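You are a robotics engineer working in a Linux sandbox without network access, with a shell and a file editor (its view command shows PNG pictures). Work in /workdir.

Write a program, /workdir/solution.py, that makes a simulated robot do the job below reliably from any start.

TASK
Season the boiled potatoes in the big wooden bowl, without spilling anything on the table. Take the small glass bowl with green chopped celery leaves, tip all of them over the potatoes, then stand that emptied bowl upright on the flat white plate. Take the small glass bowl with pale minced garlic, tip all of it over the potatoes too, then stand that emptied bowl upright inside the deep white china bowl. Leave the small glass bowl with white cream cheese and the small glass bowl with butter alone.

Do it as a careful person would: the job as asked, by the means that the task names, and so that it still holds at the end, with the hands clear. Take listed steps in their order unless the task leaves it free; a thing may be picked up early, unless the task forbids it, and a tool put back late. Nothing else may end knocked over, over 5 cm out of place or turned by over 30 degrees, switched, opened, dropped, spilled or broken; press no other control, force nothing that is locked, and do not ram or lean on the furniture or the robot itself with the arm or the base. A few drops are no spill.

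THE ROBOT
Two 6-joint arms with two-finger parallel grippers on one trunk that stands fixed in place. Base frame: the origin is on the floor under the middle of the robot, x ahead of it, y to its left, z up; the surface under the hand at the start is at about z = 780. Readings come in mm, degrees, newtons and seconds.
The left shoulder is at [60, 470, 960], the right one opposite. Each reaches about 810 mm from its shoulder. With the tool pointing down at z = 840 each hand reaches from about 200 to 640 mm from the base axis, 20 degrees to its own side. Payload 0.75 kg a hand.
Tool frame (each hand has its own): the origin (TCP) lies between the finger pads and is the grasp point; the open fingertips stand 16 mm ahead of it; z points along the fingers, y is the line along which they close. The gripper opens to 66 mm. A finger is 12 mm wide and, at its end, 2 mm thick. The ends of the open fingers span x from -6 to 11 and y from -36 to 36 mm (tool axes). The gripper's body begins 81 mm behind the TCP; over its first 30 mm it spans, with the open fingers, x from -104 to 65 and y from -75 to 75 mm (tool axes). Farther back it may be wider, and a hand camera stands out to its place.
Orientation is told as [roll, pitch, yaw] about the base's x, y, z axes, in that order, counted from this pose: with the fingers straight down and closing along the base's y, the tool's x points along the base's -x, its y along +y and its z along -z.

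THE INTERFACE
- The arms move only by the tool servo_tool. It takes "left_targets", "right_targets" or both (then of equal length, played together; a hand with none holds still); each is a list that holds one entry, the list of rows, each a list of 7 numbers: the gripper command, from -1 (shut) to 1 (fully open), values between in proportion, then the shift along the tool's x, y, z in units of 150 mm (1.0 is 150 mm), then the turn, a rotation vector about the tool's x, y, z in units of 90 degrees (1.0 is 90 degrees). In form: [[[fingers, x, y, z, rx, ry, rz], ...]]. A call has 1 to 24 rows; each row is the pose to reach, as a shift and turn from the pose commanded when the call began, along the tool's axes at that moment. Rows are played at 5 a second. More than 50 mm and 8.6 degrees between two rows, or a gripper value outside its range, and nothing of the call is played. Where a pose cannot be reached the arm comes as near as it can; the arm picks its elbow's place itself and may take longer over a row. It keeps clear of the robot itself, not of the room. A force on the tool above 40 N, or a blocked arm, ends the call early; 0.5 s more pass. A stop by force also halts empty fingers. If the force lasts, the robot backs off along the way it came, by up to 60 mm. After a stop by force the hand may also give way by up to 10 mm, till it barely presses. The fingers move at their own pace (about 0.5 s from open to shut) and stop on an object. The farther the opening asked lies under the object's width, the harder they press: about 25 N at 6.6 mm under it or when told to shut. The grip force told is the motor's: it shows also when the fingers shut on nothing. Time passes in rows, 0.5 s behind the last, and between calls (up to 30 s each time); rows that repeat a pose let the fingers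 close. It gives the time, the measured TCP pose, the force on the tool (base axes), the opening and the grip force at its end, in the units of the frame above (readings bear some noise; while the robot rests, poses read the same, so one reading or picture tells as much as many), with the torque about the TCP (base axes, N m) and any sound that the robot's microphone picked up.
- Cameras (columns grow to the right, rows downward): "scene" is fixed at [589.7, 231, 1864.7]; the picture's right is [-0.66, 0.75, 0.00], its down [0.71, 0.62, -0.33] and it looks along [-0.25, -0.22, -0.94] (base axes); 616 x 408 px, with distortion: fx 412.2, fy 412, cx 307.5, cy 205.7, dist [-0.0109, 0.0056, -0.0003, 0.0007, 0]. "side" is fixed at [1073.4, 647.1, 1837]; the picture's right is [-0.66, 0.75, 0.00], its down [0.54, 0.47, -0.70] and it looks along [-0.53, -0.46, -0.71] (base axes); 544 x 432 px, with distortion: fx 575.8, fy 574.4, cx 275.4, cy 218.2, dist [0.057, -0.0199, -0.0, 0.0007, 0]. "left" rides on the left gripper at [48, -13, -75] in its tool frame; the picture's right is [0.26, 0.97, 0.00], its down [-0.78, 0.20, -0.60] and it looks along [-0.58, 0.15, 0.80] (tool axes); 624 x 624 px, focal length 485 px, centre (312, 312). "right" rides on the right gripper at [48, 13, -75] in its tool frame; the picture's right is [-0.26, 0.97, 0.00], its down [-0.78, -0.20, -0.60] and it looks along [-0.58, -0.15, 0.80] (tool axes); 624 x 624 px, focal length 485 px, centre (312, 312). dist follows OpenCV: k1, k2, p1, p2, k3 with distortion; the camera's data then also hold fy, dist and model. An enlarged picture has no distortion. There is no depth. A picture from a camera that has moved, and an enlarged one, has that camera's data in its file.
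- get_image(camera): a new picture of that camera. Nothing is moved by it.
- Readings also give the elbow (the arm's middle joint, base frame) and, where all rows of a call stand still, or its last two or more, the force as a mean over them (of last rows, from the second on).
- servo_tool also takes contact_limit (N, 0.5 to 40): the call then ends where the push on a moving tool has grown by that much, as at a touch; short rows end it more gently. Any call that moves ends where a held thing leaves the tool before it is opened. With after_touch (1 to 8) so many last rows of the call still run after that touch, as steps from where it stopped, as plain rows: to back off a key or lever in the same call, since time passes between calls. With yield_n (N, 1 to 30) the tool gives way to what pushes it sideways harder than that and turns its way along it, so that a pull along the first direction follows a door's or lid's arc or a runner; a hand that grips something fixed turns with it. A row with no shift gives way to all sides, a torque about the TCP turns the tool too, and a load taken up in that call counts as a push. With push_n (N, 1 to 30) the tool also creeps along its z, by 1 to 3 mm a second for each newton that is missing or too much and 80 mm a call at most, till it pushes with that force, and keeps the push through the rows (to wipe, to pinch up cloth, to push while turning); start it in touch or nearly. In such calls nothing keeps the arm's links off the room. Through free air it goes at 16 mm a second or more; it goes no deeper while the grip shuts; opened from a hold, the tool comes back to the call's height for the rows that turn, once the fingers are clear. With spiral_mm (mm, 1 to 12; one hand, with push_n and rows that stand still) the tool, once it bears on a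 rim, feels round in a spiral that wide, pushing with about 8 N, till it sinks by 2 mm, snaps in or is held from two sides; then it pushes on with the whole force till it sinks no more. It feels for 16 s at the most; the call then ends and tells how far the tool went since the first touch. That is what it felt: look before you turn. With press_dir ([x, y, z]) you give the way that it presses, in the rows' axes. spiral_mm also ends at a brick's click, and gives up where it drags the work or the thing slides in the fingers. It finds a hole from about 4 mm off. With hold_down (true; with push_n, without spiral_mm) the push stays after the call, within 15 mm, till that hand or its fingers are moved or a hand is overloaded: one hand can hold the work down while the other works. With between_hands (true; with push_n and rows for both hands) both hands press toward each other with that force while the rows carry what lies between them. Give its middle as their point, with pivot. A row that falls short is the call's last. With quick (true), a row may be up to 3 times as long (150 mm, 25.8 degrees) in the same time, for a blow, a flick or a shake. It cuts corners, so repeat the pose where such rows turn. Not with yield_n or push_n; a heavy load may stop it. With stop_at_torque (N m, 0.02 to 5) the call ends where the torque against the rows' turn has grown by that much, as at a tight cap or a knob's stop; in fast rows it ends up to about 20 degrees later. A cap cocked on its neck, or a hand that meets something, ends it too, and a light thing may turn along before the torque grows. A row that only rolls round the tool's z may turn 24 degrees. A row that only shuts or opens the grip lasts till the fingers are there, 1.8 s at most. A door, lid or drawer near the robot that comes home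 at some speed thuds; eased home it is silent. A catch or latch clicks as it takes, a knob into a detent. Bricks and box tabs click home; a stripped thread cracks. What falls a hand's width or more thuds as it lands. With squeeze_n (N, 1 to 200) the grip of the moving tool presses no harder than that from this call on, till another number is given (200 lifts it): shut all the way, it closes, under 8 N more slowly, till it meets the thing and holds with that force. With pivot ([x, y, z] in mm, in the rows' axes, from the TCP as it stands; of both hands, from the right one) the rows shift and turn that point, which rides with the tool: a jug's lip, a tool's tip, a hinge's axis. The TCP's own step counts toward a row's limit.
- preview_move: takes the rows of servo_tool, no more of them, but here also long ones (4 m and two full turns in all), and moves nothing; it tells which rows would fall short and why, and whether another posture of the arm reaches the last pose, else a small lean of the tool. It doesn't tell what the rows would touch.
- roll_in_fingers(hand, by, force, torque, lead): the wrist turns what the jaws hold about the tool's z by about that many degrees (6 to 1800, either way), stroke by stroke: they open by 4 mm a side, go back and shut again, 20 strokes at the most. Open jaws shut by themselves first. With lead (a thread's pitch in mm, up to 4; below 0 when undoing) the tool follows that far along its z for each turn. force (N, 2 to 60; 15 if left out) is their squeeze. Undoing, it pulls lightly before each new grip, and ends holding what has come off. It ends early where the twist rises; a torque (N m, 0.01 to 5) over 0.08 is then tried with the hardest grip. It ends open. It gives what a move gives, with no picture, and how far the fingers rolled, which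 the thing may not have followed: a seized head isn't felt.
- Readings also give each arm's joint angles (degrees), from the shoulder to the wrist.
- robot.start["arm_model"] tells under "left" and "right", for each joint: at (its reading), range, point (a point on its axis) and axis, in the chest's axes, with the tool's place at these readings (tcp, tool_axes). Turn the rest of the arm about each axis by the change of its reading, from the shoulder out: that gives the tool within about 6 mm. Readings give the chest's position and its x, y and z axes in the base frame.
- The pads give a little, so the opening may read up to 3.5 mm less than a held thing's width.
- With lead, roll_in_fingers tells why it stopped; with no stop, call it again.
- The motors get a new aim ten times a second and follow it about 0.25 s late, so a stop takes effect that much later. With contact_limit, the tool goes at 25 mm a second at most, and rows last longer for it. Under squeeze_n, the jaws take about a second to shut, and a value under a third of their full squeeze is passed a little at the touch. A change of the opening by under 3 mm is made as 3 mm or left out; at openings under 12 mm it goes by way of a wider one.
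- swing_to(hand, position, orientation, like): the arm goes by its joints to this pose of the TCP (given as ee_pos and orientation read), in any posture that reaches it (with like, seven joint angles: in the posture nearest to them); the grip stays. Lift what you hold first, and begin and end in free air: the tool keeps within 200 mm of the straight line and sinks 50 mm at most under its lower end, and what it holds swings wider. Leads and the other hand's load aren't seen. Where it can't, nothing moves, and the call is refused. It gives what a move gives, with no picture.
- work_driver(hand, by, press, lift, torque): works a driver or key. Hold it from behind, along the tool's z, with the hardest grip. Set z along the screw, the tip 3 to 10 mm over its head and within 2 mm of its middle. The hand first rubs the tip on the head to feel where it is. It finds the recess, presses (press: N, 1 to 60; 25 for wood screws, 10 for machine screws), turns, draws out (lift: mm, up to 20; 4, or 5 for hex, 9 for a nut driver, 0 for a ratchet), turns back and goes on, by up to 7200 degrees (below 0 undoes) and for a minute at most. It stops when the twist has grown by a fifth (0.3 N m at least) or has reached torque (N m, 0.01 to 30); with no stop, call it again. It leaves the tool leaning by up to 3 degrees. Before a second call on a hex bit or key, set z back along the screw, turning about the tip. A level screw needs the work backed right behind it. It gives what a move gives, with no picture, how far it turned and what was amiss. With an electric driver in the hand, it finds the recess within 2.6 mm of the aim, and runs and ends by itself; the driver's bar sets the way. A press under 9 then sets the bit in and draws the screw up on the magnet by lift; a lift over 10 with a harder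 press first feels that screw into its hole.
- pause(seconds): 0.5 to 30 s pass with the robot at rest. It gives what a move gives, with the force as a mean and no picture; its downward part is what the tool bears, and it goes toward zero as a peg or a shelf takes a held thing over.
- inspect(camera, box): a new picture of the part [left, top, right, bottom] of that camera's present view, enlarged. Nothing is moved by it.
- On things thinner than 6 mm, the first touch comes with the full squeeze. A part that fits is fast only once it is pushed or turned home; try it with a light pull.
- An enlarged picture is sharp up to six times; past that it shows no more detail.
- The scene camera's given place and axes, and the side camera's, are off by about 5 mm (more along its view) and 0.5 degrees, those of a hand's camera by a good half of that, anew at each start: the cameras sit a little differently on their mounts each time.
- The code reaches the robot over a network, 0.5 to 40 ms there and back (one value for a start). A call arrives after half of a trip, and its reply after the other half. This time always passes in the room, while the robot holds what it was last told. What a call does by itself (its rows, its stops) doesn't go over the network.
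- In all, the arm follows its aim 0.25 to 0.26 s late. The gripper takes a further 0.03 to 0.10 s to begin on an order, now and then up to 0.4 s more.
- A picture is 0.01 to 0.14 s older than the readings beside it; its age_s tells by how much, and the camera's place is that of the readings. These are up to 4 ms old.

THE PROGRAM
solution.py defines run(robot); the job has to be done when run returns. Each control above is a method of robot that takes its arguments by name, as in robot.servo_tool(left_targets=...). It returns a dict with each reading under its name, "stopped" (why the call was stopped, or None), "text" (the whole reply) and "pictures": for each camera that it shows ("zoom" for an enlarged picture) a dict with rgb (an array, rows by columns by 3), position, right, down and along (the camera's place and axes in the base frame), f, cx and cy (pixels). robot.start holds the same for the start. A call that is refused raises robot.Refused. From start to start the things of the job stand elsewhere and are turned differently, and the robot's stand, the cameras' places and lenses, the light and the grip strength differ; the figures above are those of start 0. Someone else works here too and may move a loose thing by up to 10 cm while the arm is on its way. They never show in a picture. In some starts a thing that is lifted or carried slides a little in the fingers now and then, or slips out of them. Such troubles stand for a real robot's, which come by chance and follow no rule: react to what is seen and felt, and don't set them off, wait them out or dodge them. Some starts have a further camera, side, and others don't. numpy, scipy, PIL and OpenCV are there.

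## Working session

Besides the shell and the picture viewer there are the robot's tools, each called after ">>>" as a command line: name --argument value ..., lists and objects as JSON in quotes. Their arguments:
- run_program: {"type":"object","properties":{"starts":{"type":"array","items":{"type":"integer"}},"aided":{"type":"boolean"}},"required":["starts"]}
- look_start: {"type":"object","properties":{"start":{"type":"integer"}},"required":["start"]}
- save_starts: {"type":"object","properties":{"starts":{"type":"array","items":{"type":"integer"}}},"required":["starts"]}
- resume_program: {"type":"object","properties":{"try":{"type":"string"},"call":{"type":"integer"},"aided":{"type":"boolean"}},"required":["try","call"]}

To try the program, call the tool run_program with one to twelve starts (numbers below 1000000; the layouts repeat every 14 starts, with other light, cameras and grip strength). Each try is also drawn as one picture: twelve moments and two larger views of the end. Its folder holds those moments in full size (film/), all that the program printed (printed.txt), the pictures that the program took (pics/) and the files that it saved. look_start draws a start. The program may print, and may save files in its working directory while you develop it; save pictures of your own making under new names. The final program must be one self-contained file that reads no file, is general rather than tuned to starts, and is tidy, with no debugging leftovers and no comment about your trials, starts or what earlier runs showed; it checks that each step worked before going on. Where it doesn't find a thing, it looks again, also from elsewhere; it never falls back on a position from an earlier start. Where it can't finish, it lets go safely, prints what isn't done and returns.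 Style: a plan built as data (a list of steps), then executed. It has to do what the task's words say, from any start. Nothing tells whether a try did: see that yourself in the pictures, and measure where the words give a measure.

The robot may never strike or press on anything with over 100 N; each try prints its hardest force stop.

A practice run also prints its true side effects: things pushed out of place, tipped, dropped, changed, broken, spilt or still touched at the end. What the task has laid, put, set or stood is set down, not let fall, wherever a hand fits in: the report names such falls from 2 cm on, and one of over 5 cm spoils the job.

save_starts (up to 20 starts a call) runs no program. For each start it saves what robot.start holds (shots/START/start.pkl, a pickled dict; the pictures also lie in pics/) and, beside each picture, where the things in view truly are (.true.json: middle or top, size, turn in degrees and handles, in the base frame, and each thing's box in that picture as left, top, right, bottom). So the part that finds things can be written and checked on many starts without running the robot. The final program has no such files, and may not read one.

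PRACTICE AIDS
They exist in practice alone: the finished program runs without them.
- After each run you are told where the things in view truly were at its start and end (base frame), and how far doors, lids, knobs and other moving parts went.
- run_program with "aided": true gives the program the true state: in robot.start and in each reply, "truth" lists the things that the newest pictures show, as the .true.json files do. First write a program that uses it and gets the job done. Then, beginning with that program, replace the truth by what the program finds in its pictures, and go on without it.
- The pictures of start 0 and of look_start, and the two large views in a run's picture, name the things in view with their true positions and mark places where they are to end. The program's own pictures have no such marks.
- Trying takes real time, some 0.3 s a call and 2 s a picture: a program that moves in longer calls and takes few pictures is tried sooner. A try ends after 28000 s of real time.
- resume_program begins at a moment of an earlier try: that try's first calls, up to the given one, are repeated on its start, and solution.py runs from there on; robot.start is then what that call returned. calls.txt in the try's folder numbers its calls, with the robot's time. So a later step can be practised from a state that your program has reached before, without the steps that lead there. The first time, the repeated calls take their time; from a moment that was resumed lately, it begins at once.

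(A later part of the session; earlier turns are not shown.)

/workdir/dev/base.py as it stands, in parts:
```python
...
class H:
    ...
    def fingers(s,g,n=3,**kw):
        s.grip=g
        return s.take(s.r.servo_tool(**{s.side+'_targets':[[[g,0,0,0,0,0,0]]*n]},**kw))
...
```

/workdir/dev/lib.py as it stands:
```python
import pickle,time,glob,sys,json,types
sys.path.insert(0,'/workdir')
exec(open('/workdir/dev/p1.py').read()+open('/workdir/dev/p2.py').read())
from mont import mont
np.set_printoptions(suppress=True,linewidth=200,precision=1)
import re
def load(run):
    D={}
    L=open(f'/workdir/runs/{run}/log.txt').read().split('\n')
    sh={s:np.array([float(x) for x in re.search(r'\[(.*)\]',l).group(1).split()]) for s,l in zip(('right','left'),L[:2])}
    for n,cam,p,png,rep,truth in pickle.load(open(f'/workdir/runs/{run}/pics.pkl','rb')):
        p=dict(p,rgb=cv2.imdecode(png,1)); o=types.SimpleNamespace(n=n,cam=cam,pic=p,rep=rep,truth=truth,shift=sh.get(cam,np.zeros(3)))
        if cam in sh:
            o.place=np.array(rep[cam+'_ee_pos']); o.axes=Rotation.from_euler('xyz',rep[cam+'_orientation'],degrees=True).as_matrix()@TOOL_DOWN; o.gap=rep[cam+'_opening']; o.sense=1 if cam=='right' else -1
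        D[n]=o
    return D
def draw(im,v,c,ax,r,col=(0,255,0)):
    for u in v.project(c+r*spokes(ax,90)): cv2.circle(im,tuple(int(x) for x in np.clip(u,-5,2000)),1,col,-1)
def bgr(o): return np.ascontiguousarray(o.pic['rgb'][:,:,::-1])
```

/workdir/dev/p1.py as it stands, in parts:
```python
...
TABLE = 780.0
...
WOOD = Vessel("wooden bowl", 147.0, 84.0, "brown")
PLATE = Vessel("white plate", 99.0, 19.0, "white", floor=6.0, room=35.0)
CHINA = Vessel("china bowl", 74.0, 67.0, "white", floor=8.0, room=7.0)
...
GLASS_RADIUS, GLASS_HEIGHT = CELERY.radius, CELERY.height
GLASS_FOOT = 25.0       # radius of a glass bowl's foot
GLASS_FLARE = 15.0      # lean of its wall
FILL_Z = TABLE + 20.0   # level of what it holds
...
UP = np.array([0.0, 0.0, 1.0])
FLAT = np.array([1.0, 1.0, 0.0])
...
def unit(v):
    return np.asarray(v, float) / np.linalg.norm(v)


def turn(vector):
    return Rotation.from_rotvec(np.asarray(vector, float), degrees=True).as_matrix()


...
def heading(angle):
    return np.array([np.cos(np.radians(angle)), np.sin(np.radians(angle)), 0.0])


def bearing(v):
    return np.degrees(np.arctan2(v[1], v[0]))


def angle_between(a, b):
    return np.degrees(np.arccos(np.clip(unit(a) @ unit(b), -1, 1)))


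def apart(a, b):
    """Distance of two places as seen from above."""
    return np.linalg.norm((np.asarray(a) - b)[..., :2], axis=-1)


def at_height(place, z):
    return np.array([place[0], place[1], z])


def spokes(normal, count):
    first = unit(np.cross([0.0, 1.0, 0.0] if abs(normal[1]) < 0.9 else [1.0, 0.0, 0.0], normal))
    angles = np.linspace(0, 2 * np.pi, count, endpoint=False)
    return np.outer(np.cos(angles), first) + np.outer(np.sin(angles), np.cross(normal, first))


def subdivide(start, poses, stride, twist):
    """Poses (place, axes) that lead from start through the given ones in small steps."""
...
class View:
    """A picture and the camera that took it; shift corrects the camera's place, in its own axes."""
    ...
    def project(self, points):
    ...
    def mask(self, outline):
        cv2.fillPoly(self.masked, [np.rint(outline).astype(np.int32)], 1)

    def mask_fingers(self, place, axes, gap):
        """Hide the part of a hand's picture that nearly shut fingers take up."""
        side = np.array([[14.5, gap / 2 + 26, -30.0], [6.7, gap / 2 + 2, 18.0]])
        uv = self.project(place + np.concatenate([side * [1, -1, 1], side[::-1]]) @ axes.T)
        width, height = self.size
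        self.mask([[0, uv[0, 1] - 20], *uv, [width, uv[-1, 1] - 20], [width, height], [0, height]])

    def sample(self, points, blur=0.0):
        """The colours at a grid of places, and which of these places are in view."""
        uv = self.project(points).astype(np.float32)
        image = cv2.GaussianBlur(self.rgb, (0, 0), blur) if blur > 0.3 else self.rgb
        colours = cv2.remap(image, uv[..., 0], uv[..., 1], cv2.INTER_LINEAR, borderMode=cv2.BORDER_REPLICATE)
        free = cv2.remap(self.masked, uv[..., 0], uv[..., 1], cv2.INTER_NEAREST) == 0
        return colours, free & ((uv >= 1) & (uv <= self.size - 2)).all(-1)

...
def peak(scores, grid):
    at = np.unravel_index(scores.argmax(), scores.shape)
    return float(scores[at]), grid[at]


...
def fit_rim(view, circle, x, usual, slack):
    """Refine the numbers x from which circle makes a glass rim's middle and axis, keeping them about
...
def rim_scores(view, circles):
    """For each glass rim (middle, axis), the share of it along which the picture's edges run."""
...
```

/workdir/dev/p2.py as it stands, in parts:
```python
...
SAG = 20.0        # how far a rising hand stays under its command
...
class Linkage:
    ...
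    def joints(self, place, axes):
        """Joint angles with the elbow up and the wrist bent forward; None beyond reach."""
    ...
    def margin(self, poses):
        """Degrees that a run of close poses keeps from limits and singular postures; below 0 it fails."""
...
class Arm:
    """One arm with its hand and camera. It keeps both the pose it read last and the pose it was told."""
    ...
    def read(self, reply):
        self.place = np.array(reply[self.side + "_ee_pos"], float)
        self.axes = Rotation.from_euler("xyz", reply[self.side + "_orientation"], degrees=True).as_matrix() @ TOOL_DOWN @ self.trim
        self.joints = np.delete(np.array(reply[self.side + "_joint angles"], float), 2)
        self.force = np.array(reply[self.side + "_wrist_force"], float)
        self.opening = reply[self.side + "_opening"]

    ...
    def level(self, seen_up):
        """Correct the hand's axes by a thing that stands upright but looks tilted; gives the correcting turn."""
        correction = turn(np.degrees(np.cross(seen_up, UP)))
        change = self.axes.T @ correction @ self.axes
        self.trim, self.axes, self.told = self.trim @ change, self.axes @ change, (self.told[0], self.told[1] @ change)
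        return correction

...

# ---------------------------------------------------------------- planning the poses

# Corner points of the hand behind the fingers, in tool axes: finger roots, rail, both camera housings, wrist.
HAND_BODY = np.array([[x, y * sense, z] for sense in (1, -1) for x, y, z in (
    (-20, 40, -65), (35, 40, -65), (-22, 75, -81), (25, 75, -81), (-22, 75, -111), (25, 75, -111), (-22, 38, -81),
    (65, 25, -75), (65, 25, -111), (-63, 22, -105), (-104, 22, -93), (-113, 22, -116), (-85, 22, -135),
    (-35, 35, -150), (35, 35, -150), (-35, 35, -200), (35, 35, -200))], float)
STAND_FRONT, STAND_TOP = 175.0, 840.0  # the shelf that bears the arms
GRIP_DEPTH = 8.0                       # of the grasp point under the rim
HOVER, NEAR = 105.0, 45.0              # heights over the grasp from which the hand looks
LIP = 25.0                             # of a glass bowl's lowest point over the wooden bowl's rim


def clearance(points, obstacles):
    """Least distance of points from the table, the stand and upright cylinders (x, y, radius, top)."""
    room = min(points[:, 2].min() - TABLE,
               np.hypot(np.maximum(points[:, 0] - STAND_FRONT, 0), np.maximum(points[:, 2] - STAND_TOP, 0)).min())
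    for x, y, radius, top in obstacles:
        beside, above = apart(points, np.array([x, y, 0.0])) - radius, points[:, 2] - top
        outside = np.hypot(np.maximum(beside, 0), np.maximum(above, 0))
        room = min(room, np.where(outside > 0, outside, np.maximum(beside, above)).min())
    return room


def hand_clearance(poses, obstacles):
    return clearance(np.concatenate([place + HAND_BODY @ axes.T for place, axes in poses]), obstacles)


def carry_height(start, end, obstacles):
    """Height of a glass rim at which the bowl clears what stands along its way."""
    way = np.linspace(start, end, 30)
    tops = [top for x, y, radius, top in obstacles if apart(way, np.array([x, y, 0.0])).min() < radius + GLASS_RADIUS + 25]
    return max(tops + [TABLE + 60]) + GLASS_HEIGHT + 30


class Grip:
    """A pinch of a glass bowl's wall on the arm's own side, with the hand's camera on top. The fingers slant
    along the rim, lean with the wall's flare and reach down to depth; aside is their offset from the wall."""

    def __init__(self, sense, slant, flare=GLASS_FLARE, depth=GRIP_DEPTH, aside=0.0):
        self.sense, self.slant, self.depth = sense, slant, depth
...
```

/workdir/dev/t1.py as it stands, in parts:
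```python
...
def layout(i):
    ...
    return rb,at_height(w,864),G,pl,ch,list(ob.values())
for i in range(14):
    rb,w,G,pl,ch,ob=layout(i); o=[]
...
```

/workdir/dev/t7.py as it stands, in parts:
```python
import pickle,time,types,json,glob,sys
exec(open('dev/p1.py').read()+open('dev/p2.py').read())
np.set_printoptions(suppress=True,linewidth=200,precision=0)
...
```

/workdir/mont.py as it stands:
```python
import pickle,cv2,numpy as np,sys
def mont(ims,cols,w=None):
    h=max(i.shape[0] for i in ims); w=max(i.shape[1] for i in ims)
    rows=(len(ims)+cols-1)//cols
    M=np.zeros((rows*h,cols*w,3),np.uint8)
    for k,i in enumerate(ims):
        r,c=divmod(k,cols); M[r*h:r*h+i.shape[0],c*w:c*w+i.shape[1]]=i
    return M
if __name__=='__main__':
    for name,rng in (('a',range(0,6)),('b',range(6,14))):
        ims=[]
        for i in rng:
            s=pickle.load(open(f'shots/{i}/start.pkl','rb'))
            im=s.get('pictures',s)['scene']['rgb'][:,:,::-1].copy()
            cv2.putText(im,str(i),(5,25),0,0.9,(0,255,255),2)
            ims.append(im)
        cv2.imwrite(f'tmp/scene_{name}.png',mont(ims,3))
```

View /workdir/tmp/a.png

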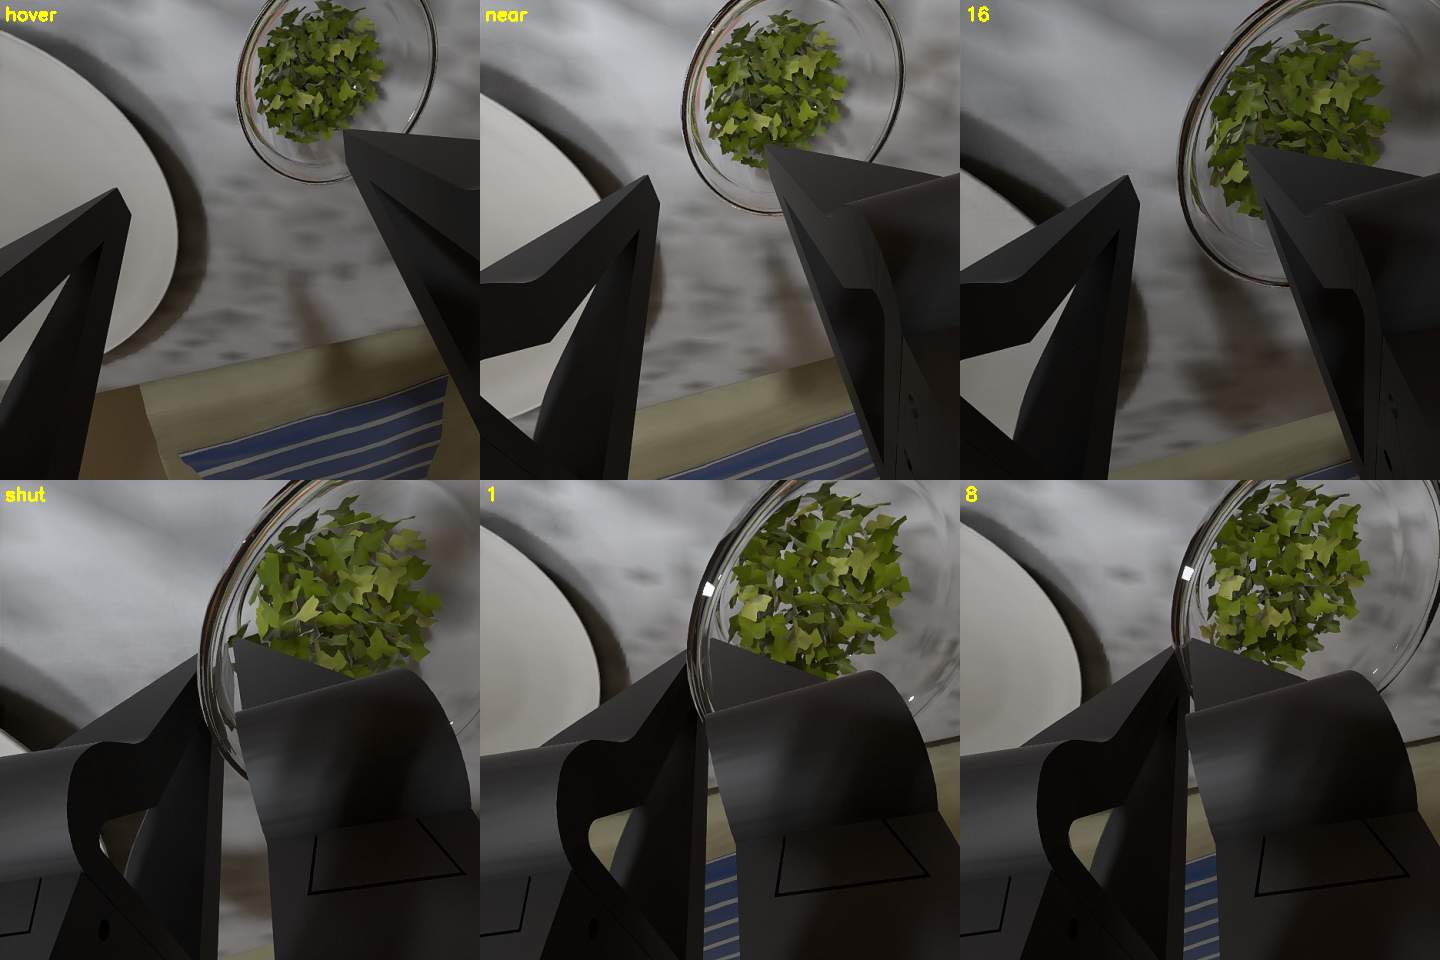

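```bash
cd /workdir; cat > dev/k2.py <<'E'
import sys; sys.argv=['',0]
src=open('dev/t1.py').read(); exec(src[:src.index('for i in range(14)')])
def pour(arm,g,aim,az,turns,ob,tilt_end=138):
    # az: direction in which the fingers come to point; finger goes from near side round by `turns`
    poses=[];info=[]
    for tilt in np.linspace(0,tilt_end,24):
        phi=turns*(1-np.exp(-tilt/38))/(1-np.exp(-tilt_end/38))
        # outward bearing = az+180 at phi=0 ; outward = azimuth-90*sense
        azim=az+180+90*g.sense-g.sense*phi*SG
        axes=turn(heading(az-90)*tilt)@turn(UP*azim)@g.level
        axis=axes@g.axis; slope=np.hypot(*axis[:2])
        hang=max(GLASS_RADIUS*slope,GLASS_HEIGHT*axis[2]+(GLASS_FOOT+6)*slope)
        rim=aim+UP*(LIP+hang+12*max(axis[2],0))-FLAT*axis*(15+GLASS_RADIUS*axis[2])
        place=rim-axes@g.centre
        for _ in range(3): place=place+UP*max(0,25-hand_clearance([(place,axes)],ob))
        wrist=arm.linkage.wrist(place,axes)
        reach=np.sqrt(max((arm.linkage.upper+arm.linkage.fore-45)**2-wrist[2]**2,0))
        short=max(0,np.hypot(*wrist[:2])-reach); place=place-short*unit(FLAT*wrist)
        poses.append((place,axes)); r=g.rim(place,axes); info.append((tilt,short,r[2]-GLASS_RADIUS*slope))
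    return poses,np.array(info)
SG=1
for i in (1,0,8):
  rb,w,G,pl,ch,ob=layout(i)
  for side in ('right','left'):
    a=Arm(rb,side); toward=bearing(w-a.linkage.shoulder)
    for gs in (1,-1):
      g=Grip(gs*a.sense,0,17,10); res=[]
      for sw in range(-40,45,10):
        for turns in (110,140,170):
          for SG in (1,-1):
            P,I=pour(a,g,w,toward+a.sense*sw,turns,ob); m=a.linkage.margin(subdivide(P[0],P,30,6))
            if m>0:
                q=[a.linkage.joints(*p) for p in P]
                res.append((I[-1,2]+np.interp(110,I[:,0],I[:,2])+2*np.interp(65,I[:,0],I[:,1])-3*min(m,12),'sw%d t%d sg%d m%.0f short %s lip %s q0 %s q1 %s'%(sw,turns,SG,m,np.interp([0,30,50,65,90],I[:,0],I[:,1]).round(),np.interp([70,100,120,138],I[:,0],I[:,2]).round(),q[0][2:].round(),q[-1][2:].round())))
      for r in sorted(res)[:2]: print(i,side[0],gs,len(res),r[1].replace('. ',' ').replace('  ',' '))
E
python3 dev/k2.py
```

```text
1 r 1 8 sw40 t170 sg1 m16 short [25 0 0 0 0.] lip [895 889 920 954.] q0 [ 56  13  73 -139.] q1 [ 86 139 88 -64.]
1 r 1 8 sw30 t170 sg1 m10 short [15 0 0 0 0.] lip [895 889 920 954.] q0 [ 56  10  71 -127.] q1 [ 93 148 86 -73.]
1 r -1 8 sw-30 t170 sg1 m10 short [15 0 0 0 0.] lip [895 889 954 982.] q0 [ 56 -10 71 127.] q1 [ 93 -148  83  72.]
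1 r -1 8 sw-40 t170 sg1 m21 short [25 0 0 0 0.] lip [895 895 953 997.] q0 [ 56 -13 73 139.] q1 [ 86 -138  84  61.]
1 l 1 8 sw40 t170 sg1 m16 short [25 0 0 0 0.] lip [895 889 920 954.] q0 [ 56  13  73 -139.] q1 [ 86 139 88 -64.]
1 l 1 8 sw30 t170 sg1 m10 short [15 0 0 0 0.] lip [895 889 920 954.] q0 [ 56  10  71 -127.] q1 [ 93 148 86 -73.]
1 l -1 8 sw-40 t170 sg1 m16 short [25 0 0 0 0.] lip [895 889 920 954.] q0 [ 56 -13 73 139.] q1 [ 86 -139  88  64.]
1 l -1 8 sw-30 t170 sg1 m10 short [15 0 0 0 0.] lip [895 889 920 954.] q0 [ 56 -10 71 127.] q1 [ 93 -148  86  73.]
0 r 1 11 sw30 t170 sg1 m12 short [49 31 27 2 0.] lip [895 889 920 954.] q0 [ 56  10  71 -127.] q1 [ 83 149 81 -71.]
0 r 1 11 sw40 t170 sg1 m11 short [59 22 23 3 0.] lip [895 889 920 954.] q0 [ 56  13  73 -138.] q1 [ 75 139 83 -60.]
0 r -1 11 sw-40 t170 sg1 m16 short [59 22 23 3 0.] lip [895 896 938 991.] q0 [ 56 -13 73 138.] q1 [ 75 -138  80  58.]
0 r -1 11 sw-30 t170 sg1 m12 short [49 31 27 2 0.] lip [895 891 954 994.] q0 [ 56 -10 71 127.] q1 [ 83 -148  77  69.]
0 l 1 11 sw30 t170 sg1 m12 short [49 31 27 2 0.] lip [895 889 920 954.] q0 [ 56  10  71 -127.] q1 [ 83 149 81 -71.]
0 l 1 11 sw40 t170 sg1 m11 short [59 22 23 3 0.] lip [895 889 920 954.] q0 [ 56  13  73 -138.] q1 [ 75 139 83 -60.]
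0 l -1 11 sw-30 t170 sg1 m12 short [49 31 27 2 0.] lip [895 889 920 954.] q0 [ 56 -10 71 127.] q1 [ 83 -149  81  71.]
0 l -1 11 sw-40 t170 sg1 m11 short [59 22 23 3 0.] lip [895 889 922 954.] q0 [ 56 -13 73 138.] q1 [ 75 -139  83  60.]
8 r 1 11 sw30 t140 sg1 m4 short [119 77 65 41  0.] lip [895 891 929 968.] q0 [ 56  10  71 -126.] q1 [ 62 161  68 -102.]
8 r 1 11 sw40 t140 sg1 m2 short [130 71 61 41  5.] lip [895 891 929 968.] q0 [ 56  13  73 -138.] q1 [ 56 150 70 -89.]
8 r -1 11 sw-30 t140 sg1 m4 short [119 77 65 41  0.] lip [895 908 948 984.] q0 [ 56 -10 71 126.] q1 [ 62 -161  67 101.]
8 r -1 11 sw40 t140 sg-1 m4 short [130 71 61 41  6.] lip [899 920 949 983.] q0 [56 13 73 42.] q1 [ 56 150 69 92.]
8 l 1 11 sw30 t170 sg1 m12 short [52 35 31 4 0.] lip [895 889 920 954.] q0 [ 56  10  71 -127.] q1 [ 81 149 80 -71.]
8 l 1 11 sw40 t170 sg1 m10 short [63 26 26 7 0.] lip [895 889 920 954.] q0 [ 56  13  73 -138.] q1 [ 73 139 82 -60.]
8 l -1 11 sw-30 t170 sg1 m12 short [52 35 31 4 0.] lip [895 889 920 954.] q0 [ 56 -10 71 127.] q1 [ 81 -149  80  71.]
8 l -1 11 sw-40 t140 sg1 m12 short [63 4 0 0 0.] lip [895 891 929 968.] q0 [ 56 -13 73 138.] q1 [ 82 -151  82  95.]
```

```bash
cd /workdir; grep -E 'PIC' runs/013_start25/log.txt | tail -2 | cut -c1-200; cat > dev/k3.py <<'E'
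exec(open('/workdir/dev/lib.py').read())
def camera(place,axes,sense=1):
    s=np.array([1,sense,1.])
    return dict(rgb=np.zeros((624,624,3)),position=place+axes@(np.array([48,13,-75.])*s),right=axes@unit(np.array([-0.26*sense,0.97,0])),down=axes@unit(np.array([-0.78,-0.2,-0.6])*s),along=axes@unit(np.array([-0.58,-0.15,0.8])*s),f=485,cx=312,cy=312)
g=Grip(1,0,17,6,3)
for vessel in (CHINA,PLATE):
  for pitch in (0,15,30):
    for foot in (878,):
      best=[]
      axes=turn([0,-pitch,0])@g.level
      for dx in range(-60,100,15):
        for dy in range(-60,100,15):
          rim=np.array([dx,dy,foot+41.]); place=rim-axes@g.centre
          v=View(camera(place,axes),white=np.ones(3)); v.mask_fingers(place,axes,2.2); v.mask(v.project(rim+44.5*spokes(axes@g.axis,60)))
          ring=np.array([0,0,vessel.rim_z])+vessel.radius*spokes(UP,72)
          ok=v.sample(ring[None])[1][0]
          best.append((round(ok.mean(),2),dx,dy,int(angle_between(np.array([0,0,vessel.rim_z])-v.place,-UP))))
      best.sort(reverse=True); print(vessel.name,pitch,best[:3],[b for b in best if b[1]==b[2]==0], sorted([b for b in best if np.hypot(b[1],b[2])<46],reverse=True)[:2])
E
python3 dev/k3.py | sed 's/np.float64//g'
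```

```text
  #106 PIC get_image scene glass[449,-183,807]/0 woode[580,50,822]/0 plate[445,-190,790]/0 glass[433,305,811]/6 servi[428,317,814]/0
  #107 PIC inspect scene glass[449,-183,807]/0 woode[580,50,822]/0 plate[445,-190,790]/0 glass[433,305,811]/6 servi[428,317,814]/0
china bowl 0 [((0.36), -60, 45, 13), ((0.35), 30, -15, 41), ((0.35), -45, 60, 6)] [((0.19), 0, 0, 33)] [((0.35), 30, -15, 41), ((0.33), 30, 0, 38)]
china bowl 15 [((0.38), 15, 0, 30), ((0.35), 15, 15, 27), ((0.33), 15, -15, 34)] [((0.24), 0, 0, 28)] [((0.38), 15, 0, 30), ((0.35), 15, 15, 27)]
china bowl 30 [((0.39), -15, -15, 30), ((0.38), 0, 15, 21), ((0.36), 0, 0, 26)] [((0.36), 0, 0, 26)] [((0.39), -15, -15, 30), ((0.38), 0, 15, 21)]
white plate 0 [((0.39), -60, 30, 14), ((0.36), 75, 0, 38), ((0.36), 60, -15, 37)] [((0.19), 0, 0, 25)] [((0.24), 45, 0, 33), ((0.24), 30, -30, 35)]
white plate 15 [((0.38), 30, -15, 29), ((0.35), 45, 0, 28), ((0.35), 30, -30, 31)] [((0.22), 0, 0, 22)] [((0.38), 30, -15, 29), ((0.35), 45, 0, 28)]
white plate 30 [((0.38), 0, 0, 20), ((0.38), 0, -15, 24), ((0.38), -15, -45, 31)] [((0.38), 0, 0, 20)] [((0.38), 0, 0, 20), ((0.38), 0, -15, 24)]
```

```bash
cd /workdir; mkdir -p dev/old && cp dev/p?.py dev/old/; python3 - <<'E'
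p=open('dev/p1.py').read()
p=p.replace("GLASS_FLARE = 15.0      # lean of its wall","GLASS_FLARE = 17.0      # lean of its wall")
open('dev/p1.py','w').write(p)

p=open('dev/p2.py').read()
a=p.index("# ---------------------------------------------------------------- planning the poses")
p=p[:a]+'''# ---------------------------------------------------------------- planning the poses

# Corner points of the hand behind the fingers, in tool axes: finger roots, rail, both camera housings, wrist.
HAND_BODY = np.array([[x, y * sense, z] for sense in (1, -1) for x, y, z in (
    (-20, 40, -65), (35, 40, -65), (-22, 75, -81), (25, 75, -81), (-22, 75, -111), (25, 75, -111), (-22, 38, -81),
    (65, 25, -75), (65, 25, -111), (-63, 22, -105), (-104, 22, -93), (-113, 22, -116), (-85, 22, -135),
    (-35, 35, -150), (35, 35, -150), (-35, 35, -200), (35, 35, -200))], float)
# Points on the backs of the fingers, as they stand when they come and go.
FINGER_BACKS = np.array([[x, y * sense, z] for sense in (1, -1) for x in (-12, 12) for y, z in ((34, -28), (39, -58))], float)
STAND_FRONT, STAND_TOP = 175.0, 840.0  # the shelf that bears the arms
GRIP_DEPTH = 10.0                      # of the grasp point under the rim
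HOVER, NEAR = 105.0, 45.0              # heights over the grasp from which the hand looks
LIP = 25.0                             # of a glass bowl's lowest point over the wooden bowl's rim
FULL_TILT = 140.0                      # at which nothing stays in a glass bowl


def clearance(points, obstacles):
    """Least distance of points from the table, the stand and upright cylinders (x, y, radius, top)."""
    room = min(points[:, 2].min() - TABLE,
               np.hypot(np.maximum(points[:, 0] - STAND_FRONT, 0), np.maximum(points[:, 2] - STAND_TOP, 0)).min())
    for x, y, radius, top in obstacles:
        beside, above = apart(points, np.array([x, y, 0.0])) - radius, points[:, 2] - top
        outside = np.hypot(np.maximum(beside, 0), np.maximum(above, 0))
        room = min(room, np.where(outside > 0, outside, np.maximum(beside, above)).min())
    return room


def hand_clearance(place, axes, obstacles):
    return clearance(place + np.concatenate([HAND_BODY, FINGER_BACKS]) @ axes.T, obstacles)


def carry_height(start, end, obstacles):
    """Height of a glass rim at which the bowl clears what stands along its way."""
    way = np.linspace(start, end, 30)
    tops = [top for x, y, radius, top in obstacles if apart(way, np.array([x, y, 0.0])).min() < radius + GLASS_RADIUS + 25]
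    return max(tops + [TABLE + 60]) + GLASS_HEIGHT + 30


class Grip:
    """A pinch of a glass bowl's wall. The fingers point straight down the wall, so that the pads lie flat on it
    and the squeeze can't twist the bowl. They reach to depth; the other numbers allow for a bowl that sits askew."""

    def __init__(self, sense, depth=GRIP_DEPTH, flare=GLASS_FLARE, slant=0.0, aside=0.0):
        self.sense, self.depth = sense, depth
        self.numbers = np.array([depth, flare, slant, aside], float)
        flare, slant, wall = np.radians([flare, slant, GLASS_FLARE])
        ahead, outward = heading(0), heading(-90 * sense)
        down = -UP * np.cos(flare) - outward * np.sin(flare)
        z = down * np.cos(slant) + ahead * np.sin(slant)
        x = ahead * np.cos(slant) - down * np.sin(slant)
        self.level = np.stack([x, np.cross(z, x), z], 1)  # tool axes for a level bowl, camera toward the base's x
        pinched = outward * (GLASS_RADIUS - 2.5 + aside - depth * np.sin(wall)) - UP * depth * np.cos(wall)
        self.centre, self.axis = -pinched @ self.level, UP @ self.level  # of the rim, in tool axes

    def as_seen(self, view, place, axes):
        """The share of the rim that a hand's picture shows, and the grip that fits it."""
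        def circle(numbers):
            grip = Grip(self.sense, *numbers)
            return grip.rim(place, axes), axes @ grip.axis

        usual = np.array([0.0, GLASS_FLARE, 0.0, 0.0])
        trials = usual + np.stack(np.meshgrid(np.arange(-16, 20, 1.0), (-3, 0, 3), (-4, 0, 4), (-1.5, 0, 1.5)), -1).reshape(-1, 4)
        best = peak(rim_scores(view, [circle(trial) for trial in trials]), trials)[1]
        share, numbers = fit_rim(view, circle, best, usual + [best[0], 0, 0, 0], np.array([3.0, 1.5, 1.5, 0.7]))
        return share, Grip(self.sense, *numbers)

    def upright(self, rim, azimuth):
        """The hand's pose for an upright bowl at rim, with the camera's side toward azimuth."""
        return self.holding(rim, turn(UP * azimuth) @ self.level)

    def holding(self, rim, axes):
        return rim - axes @ self.centre, axes

    def overlooking(self, rim, azimuth):
        """The pose from which the camera sees a standing bowl between the open fingers."""
        axes = turn(UP * azimuth) @ self.level
        return rim - axes @ [-27.0, -6.0 * self.sense, HOVER + 5], axes

    def rim(self, place, axes):
        return place + axes @ self.centre

    def azimuth(self, axes):
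        return bearing((axes @ self.level.T)[:, 0])


def choose_azimuth(arm, grip, rim, obstacles, start=None):
    """The best azimuth for an upright bowl at rim, with the fingers about on its near side; None if there is none."""
    toward = bearing(rim - arm.linkage.shoulder)
    best = (-np.inf, None)
    for swerve in range(-160, -15, 5):
        azimuth = toward + arm.sense * swerve
        low, high = grip.upright(rim, azimuth), grip.overlooking(rim, azimuth)
        way = subdivide(start, [high], 30.0, 8.0) if start else [high]
        margin = arm.linkage.margin(way + subdivide(high, [low], 30.0, 8.0))
        room = hand_clearance(*low, obstacles)
        if margin >= 0 and room >= -5:
            best = max(best, (min(room, 22) + min(margin, 15) - 0.1 * abs(swerve + 80), azimuth))
    return best[1]


def pour_poses(arm, grip, aim, azimuth, spin, obstacles):
    """Poses that turn the bowl over with its lip above aim, and how far the stream falls short of aim.
    The fingers come to point toward azimuth, and the bowl spins under them, so that nothing runs past them."""
    poses, shortfall = [], 0.0
    for tilt in FULL_TILT * np.linspace(0, 1, 25) ** 1.3:
        spun = spin * (1 - np.exp(-tilt / 38))
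        axes = turn(heading(azimuth - 90) * tilt) @ turn(UP * (azimuth - arm.sense * (90 + spun))) @ grip.level
        axis = axes @ grip.axis
        slope = np.hypot(*axis[:2])
        hang = max(GLASS_RADIUS * slope, GLASS_HEIGHT * axis[2] + (GLASS_FOOT + 6) * slope)
        rim = aim + UP * (LIP + hang + 1.5 * SAG * max(axis[2], 0)) - FLAT * axis * (10 + GLASS_RADIUS * axis[2])
        place = rim - axes @ grip.centre
        for _ in range(3):
            place = place + UP * max(0.0, 25 - hand_clearance(place, axes, obstacles))
        wrist = arm.linkage.wrist(place, axes)
        reach = np.sqrt(max((arm.linkage.upper + arm.linkage.fore - 45) ** 2 - wrist[2] ** 2, 0))
        short = max(0.0, np.hypot(*wrist[:2]) - reach)
        poses.append((place - short * unit(FLAT * wrist), axes))
        shortfall = max(shortfall, short - 1.5 * max(0.0, 65 - tilt))
    return poses, shortfall


def choose_pour(arm, grip, aim, obstacles, start):
    """The best run of poses from an upright bowl to one turned over above aim; None if there is none."""
    toward = bearing(aim - arm.linkage.shoulder)
    best = (-np.inf, None)
    for swerve in (20, 28, 36, 44):
        for spin in (175, 150, 125):
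            poses, shortfall = pour_poses(arm, grip, aim, toward + arm.sense * swerve, spin, obstacles)
            margin = arm.linkage.margin(subdivide(start, poses[:1], 30.0, 8.0) + poses)
            merit = min(margin, 10) - 0.3 * shortfall - 0.1 * poses[-3][0][2] + 0.1 * spin
            if margin >= 0 and shortfall < 80 and merit > best[0]:
                best = (merit, poses)
    return best[1]


'''
open('dev/p2.py','w').write(p)
E
cat > dev/t1.py <<'E'
import pickle,time,types,json,glob,sys
exec(open('dev/p1.py').read()+open('dev/p2.py').read())
np.set_printoptions(suppress=True,linewidth=200)
def layout(i):
    s=pickle.load(open(f'shots/{i}/start.pkl','rb')); rb=types.SimpleNamespace(start=s)
    T={}
    for f in glob.glob(f'shots/{i}/pics/*.true.json'):
        for t in json.load(open(f))['things']: T[(t['name'],tuple(t['centre']))]=t
    get=lambda n:sorted([np.array(c) for (m,c) in T if m==n],key=lambda c:c[1])
    w=get('wooden bowl')[0]; G=get('small glass bowl'); pl=get('side plate')[0]; ch=get('serving dish')[0]
    ob={WOOD:(*w[:2],149,865),PLATE:(*pl[:2],101,800),CHINA:(*ch[:2],76,848),'jug':(w[0]+170,w[1]+150,100,900)}
    for k in np.linspace(0,1,6): ob[k]=(*(w[:2]+(1-k)*np.array([-50,45])+k*np.array([-181,-92])),14,835+k*80)
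    return rb,at_height(w,864),G,pl,ch,ob
if __name__=='__main__':
 for i in range(14):
    rb,w,G,pl,ch,OB=layout(i); o=[]; ob=list(OB.values())
    for side,g,goal,V in(('right',G[0],pl,PLATE),('left',G[-1],ch,CHINA)):
        a=Arm(rb,side); gr=Grip(a.sense); rim=at_height(g,821); t=time.time()
        az=choose_azimuth(a,gr,rim,ob)
        if az is None: o.append('notake'); continue
        st=gr.upright(rim,az)
        P=choose_pour(a,gr,w,ob,st)
        if P is None: o.append('nopour'); continue
        ob2=[v for k,v in OB.items() if k is not V]
        az2=choose_azimuth(a,gr,at_height(goal,829),ob2,P[0]); en=gr.upright(at_height(goal,829),az2)
        q=np.array([a.linkage.joints(*p) for p in P]); r=np.array([gr.rim(*p) for p in P]); tl=np.array([angle_between(p[1]@gr.axis,UP) for p in P])
        J=lambda p:a.linkage.joints(*p)
        o.append('%s tk q3 %.0f q6 %.0f room%.0f; q%s z%.0f,%.0f,%.0f off%.0f,%.0f; put q6 %.0f room%.0f'%(side[0],J(st)[2],J(st)[5],hand_clearance(*st,ob),q[-1,3:].round().astype(int),np.interp(70,tl,r[:,2]),np.interp(110,tl,r[:,2]),r[-1,2],apart(r[0],w),apart(r[14],w),J(en)[5],hand_clearance(*en,ob2)))
    print(i,' | '.join(o),'%.1fs'%(time.time()-t))
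E
python3 dev/t1.py
```

```text
0 r tk q3 95 q6 -106 room28; q[143  84 -64] z943,938,984 off59,24; put q6 -150 room56 | l tk q3 105 q6 -108 room33; q[143  84 -64] z943,938,984 off59,24; put q6 -150 room56 0.4s
1 r tk q3 106 q6 -108 room28; q[143  89 -67] z943,938,984 off24,24; put q6 -151 room56 | l tk q3 104 q6 -146 room22; q[143  89 -67] z943,938,984 off24,24; put q6 -9 room40 0.5s
2 r tk q3 94 q6 -106 room29; q[143  84 -64] z943,938,984 off59,24; put q6 -150 room56 | l tk q3 101 q6 -107 room27; q[143  84 -64] z943,938,984 off59,24; put q6 -151 room56 0.2s
3 r tk q3 94 q6 -106 room28; q[143  84 -64] z943,938,984 off59,24; put q6 -139 room56 | l tk q3 97 q6 -130 room24; q[143  84 -64] z943,938,984 off59,24; put q6 -152 room56 0.3s
4 r tk q3 106 q6 -108 room28; q[143  89 -67] z943,938,984 off24,24; put q6 -151 room56 | l tk q3 120 q6 -129 room36; q[143  89 -67] z943,938,984 off24,24; put q6 -7 room35 0.4s
5 r tk q3 100 q6 -107 room28; q[143  84 -64] z943,938,984 off62,24; put q6 -140 room56 | l tk q3 113 q6 -11 room23; q[142  94 -70] z943,938,984 off0,24; put q6 -4 room37 0.4s
6 r tk q3 88 q6 -106 room28; q[154  78 -90] z943,946,990 off95,23; put q6 -119 room56 | l tk q3 111 q6 -108 room22; q[143  89 -67] z943,938,984 off24,24; put q6 -155 room56 0.2s
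7 r tk q3 81 q6 -105 room28; q[154  78 -90] z943,946,990 off95,23; put q6 -109 room56 | l tk q3 96 q6 -107 room46; q[154  78 -90] z943,946,990 off95,23; put q6 -140 room56 0.2s
8 r tk q3 73 q6 -105 room28; q[ 163   71 -116] z943,961,1026 off129,15; put q6 -108 room56 | l tk q3 84 q6 -141 room23; q[143  84 -64] z943,938,984 off62,24; put q6 -151 room56 0.2s
9 r tk q3 94 q6 -106 room28; q[143  84 -64] z943,938,984 off59,24; put q6 -139 room56 | l tk q3 101 q6 -123 room25; q[143  84 -64] z943,938,984 off59,24; put q6 -140 room56 0.2s
10 r tk q3 81 q6 -105 room28; q[154  78 -90] z943,946,990 off95,23; put q6 -139 room56 | l tk q3 90 q6 -136 room27; q[154  78 -90] z943,946,990 off95,23; put q6 -148 room56 0.2s
11 r tk q3 73 q6 -105 room28; q[ 163   71 -116] z943,961,1026 off129,15; put q6 -108 room56 | l tk q3 95 q6 -114 room23; q[143  84 -64] z943,938,984 off62,24; put q6 -140 room56 0.2s
12 r tk q3 94 q6 -106 room28; q[143  84 -64] z943,938,984 off59,24; put q6 -139 room56 | l tk q3 88 q6 -155 room24; q[143  84 -64] z943,938,984 off59,24; put q6 -148 room56 0.2s
13 r tk q3 73 q6 -105 room29; q[ 163   71 -116] z943,961,1026 off129,15; put q6 -120 room56 | l tk q3 88 q6 -74 room26; q[143  84 -64] z943,938,984 off62,24; put q6 -150 room56 0.3s
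```

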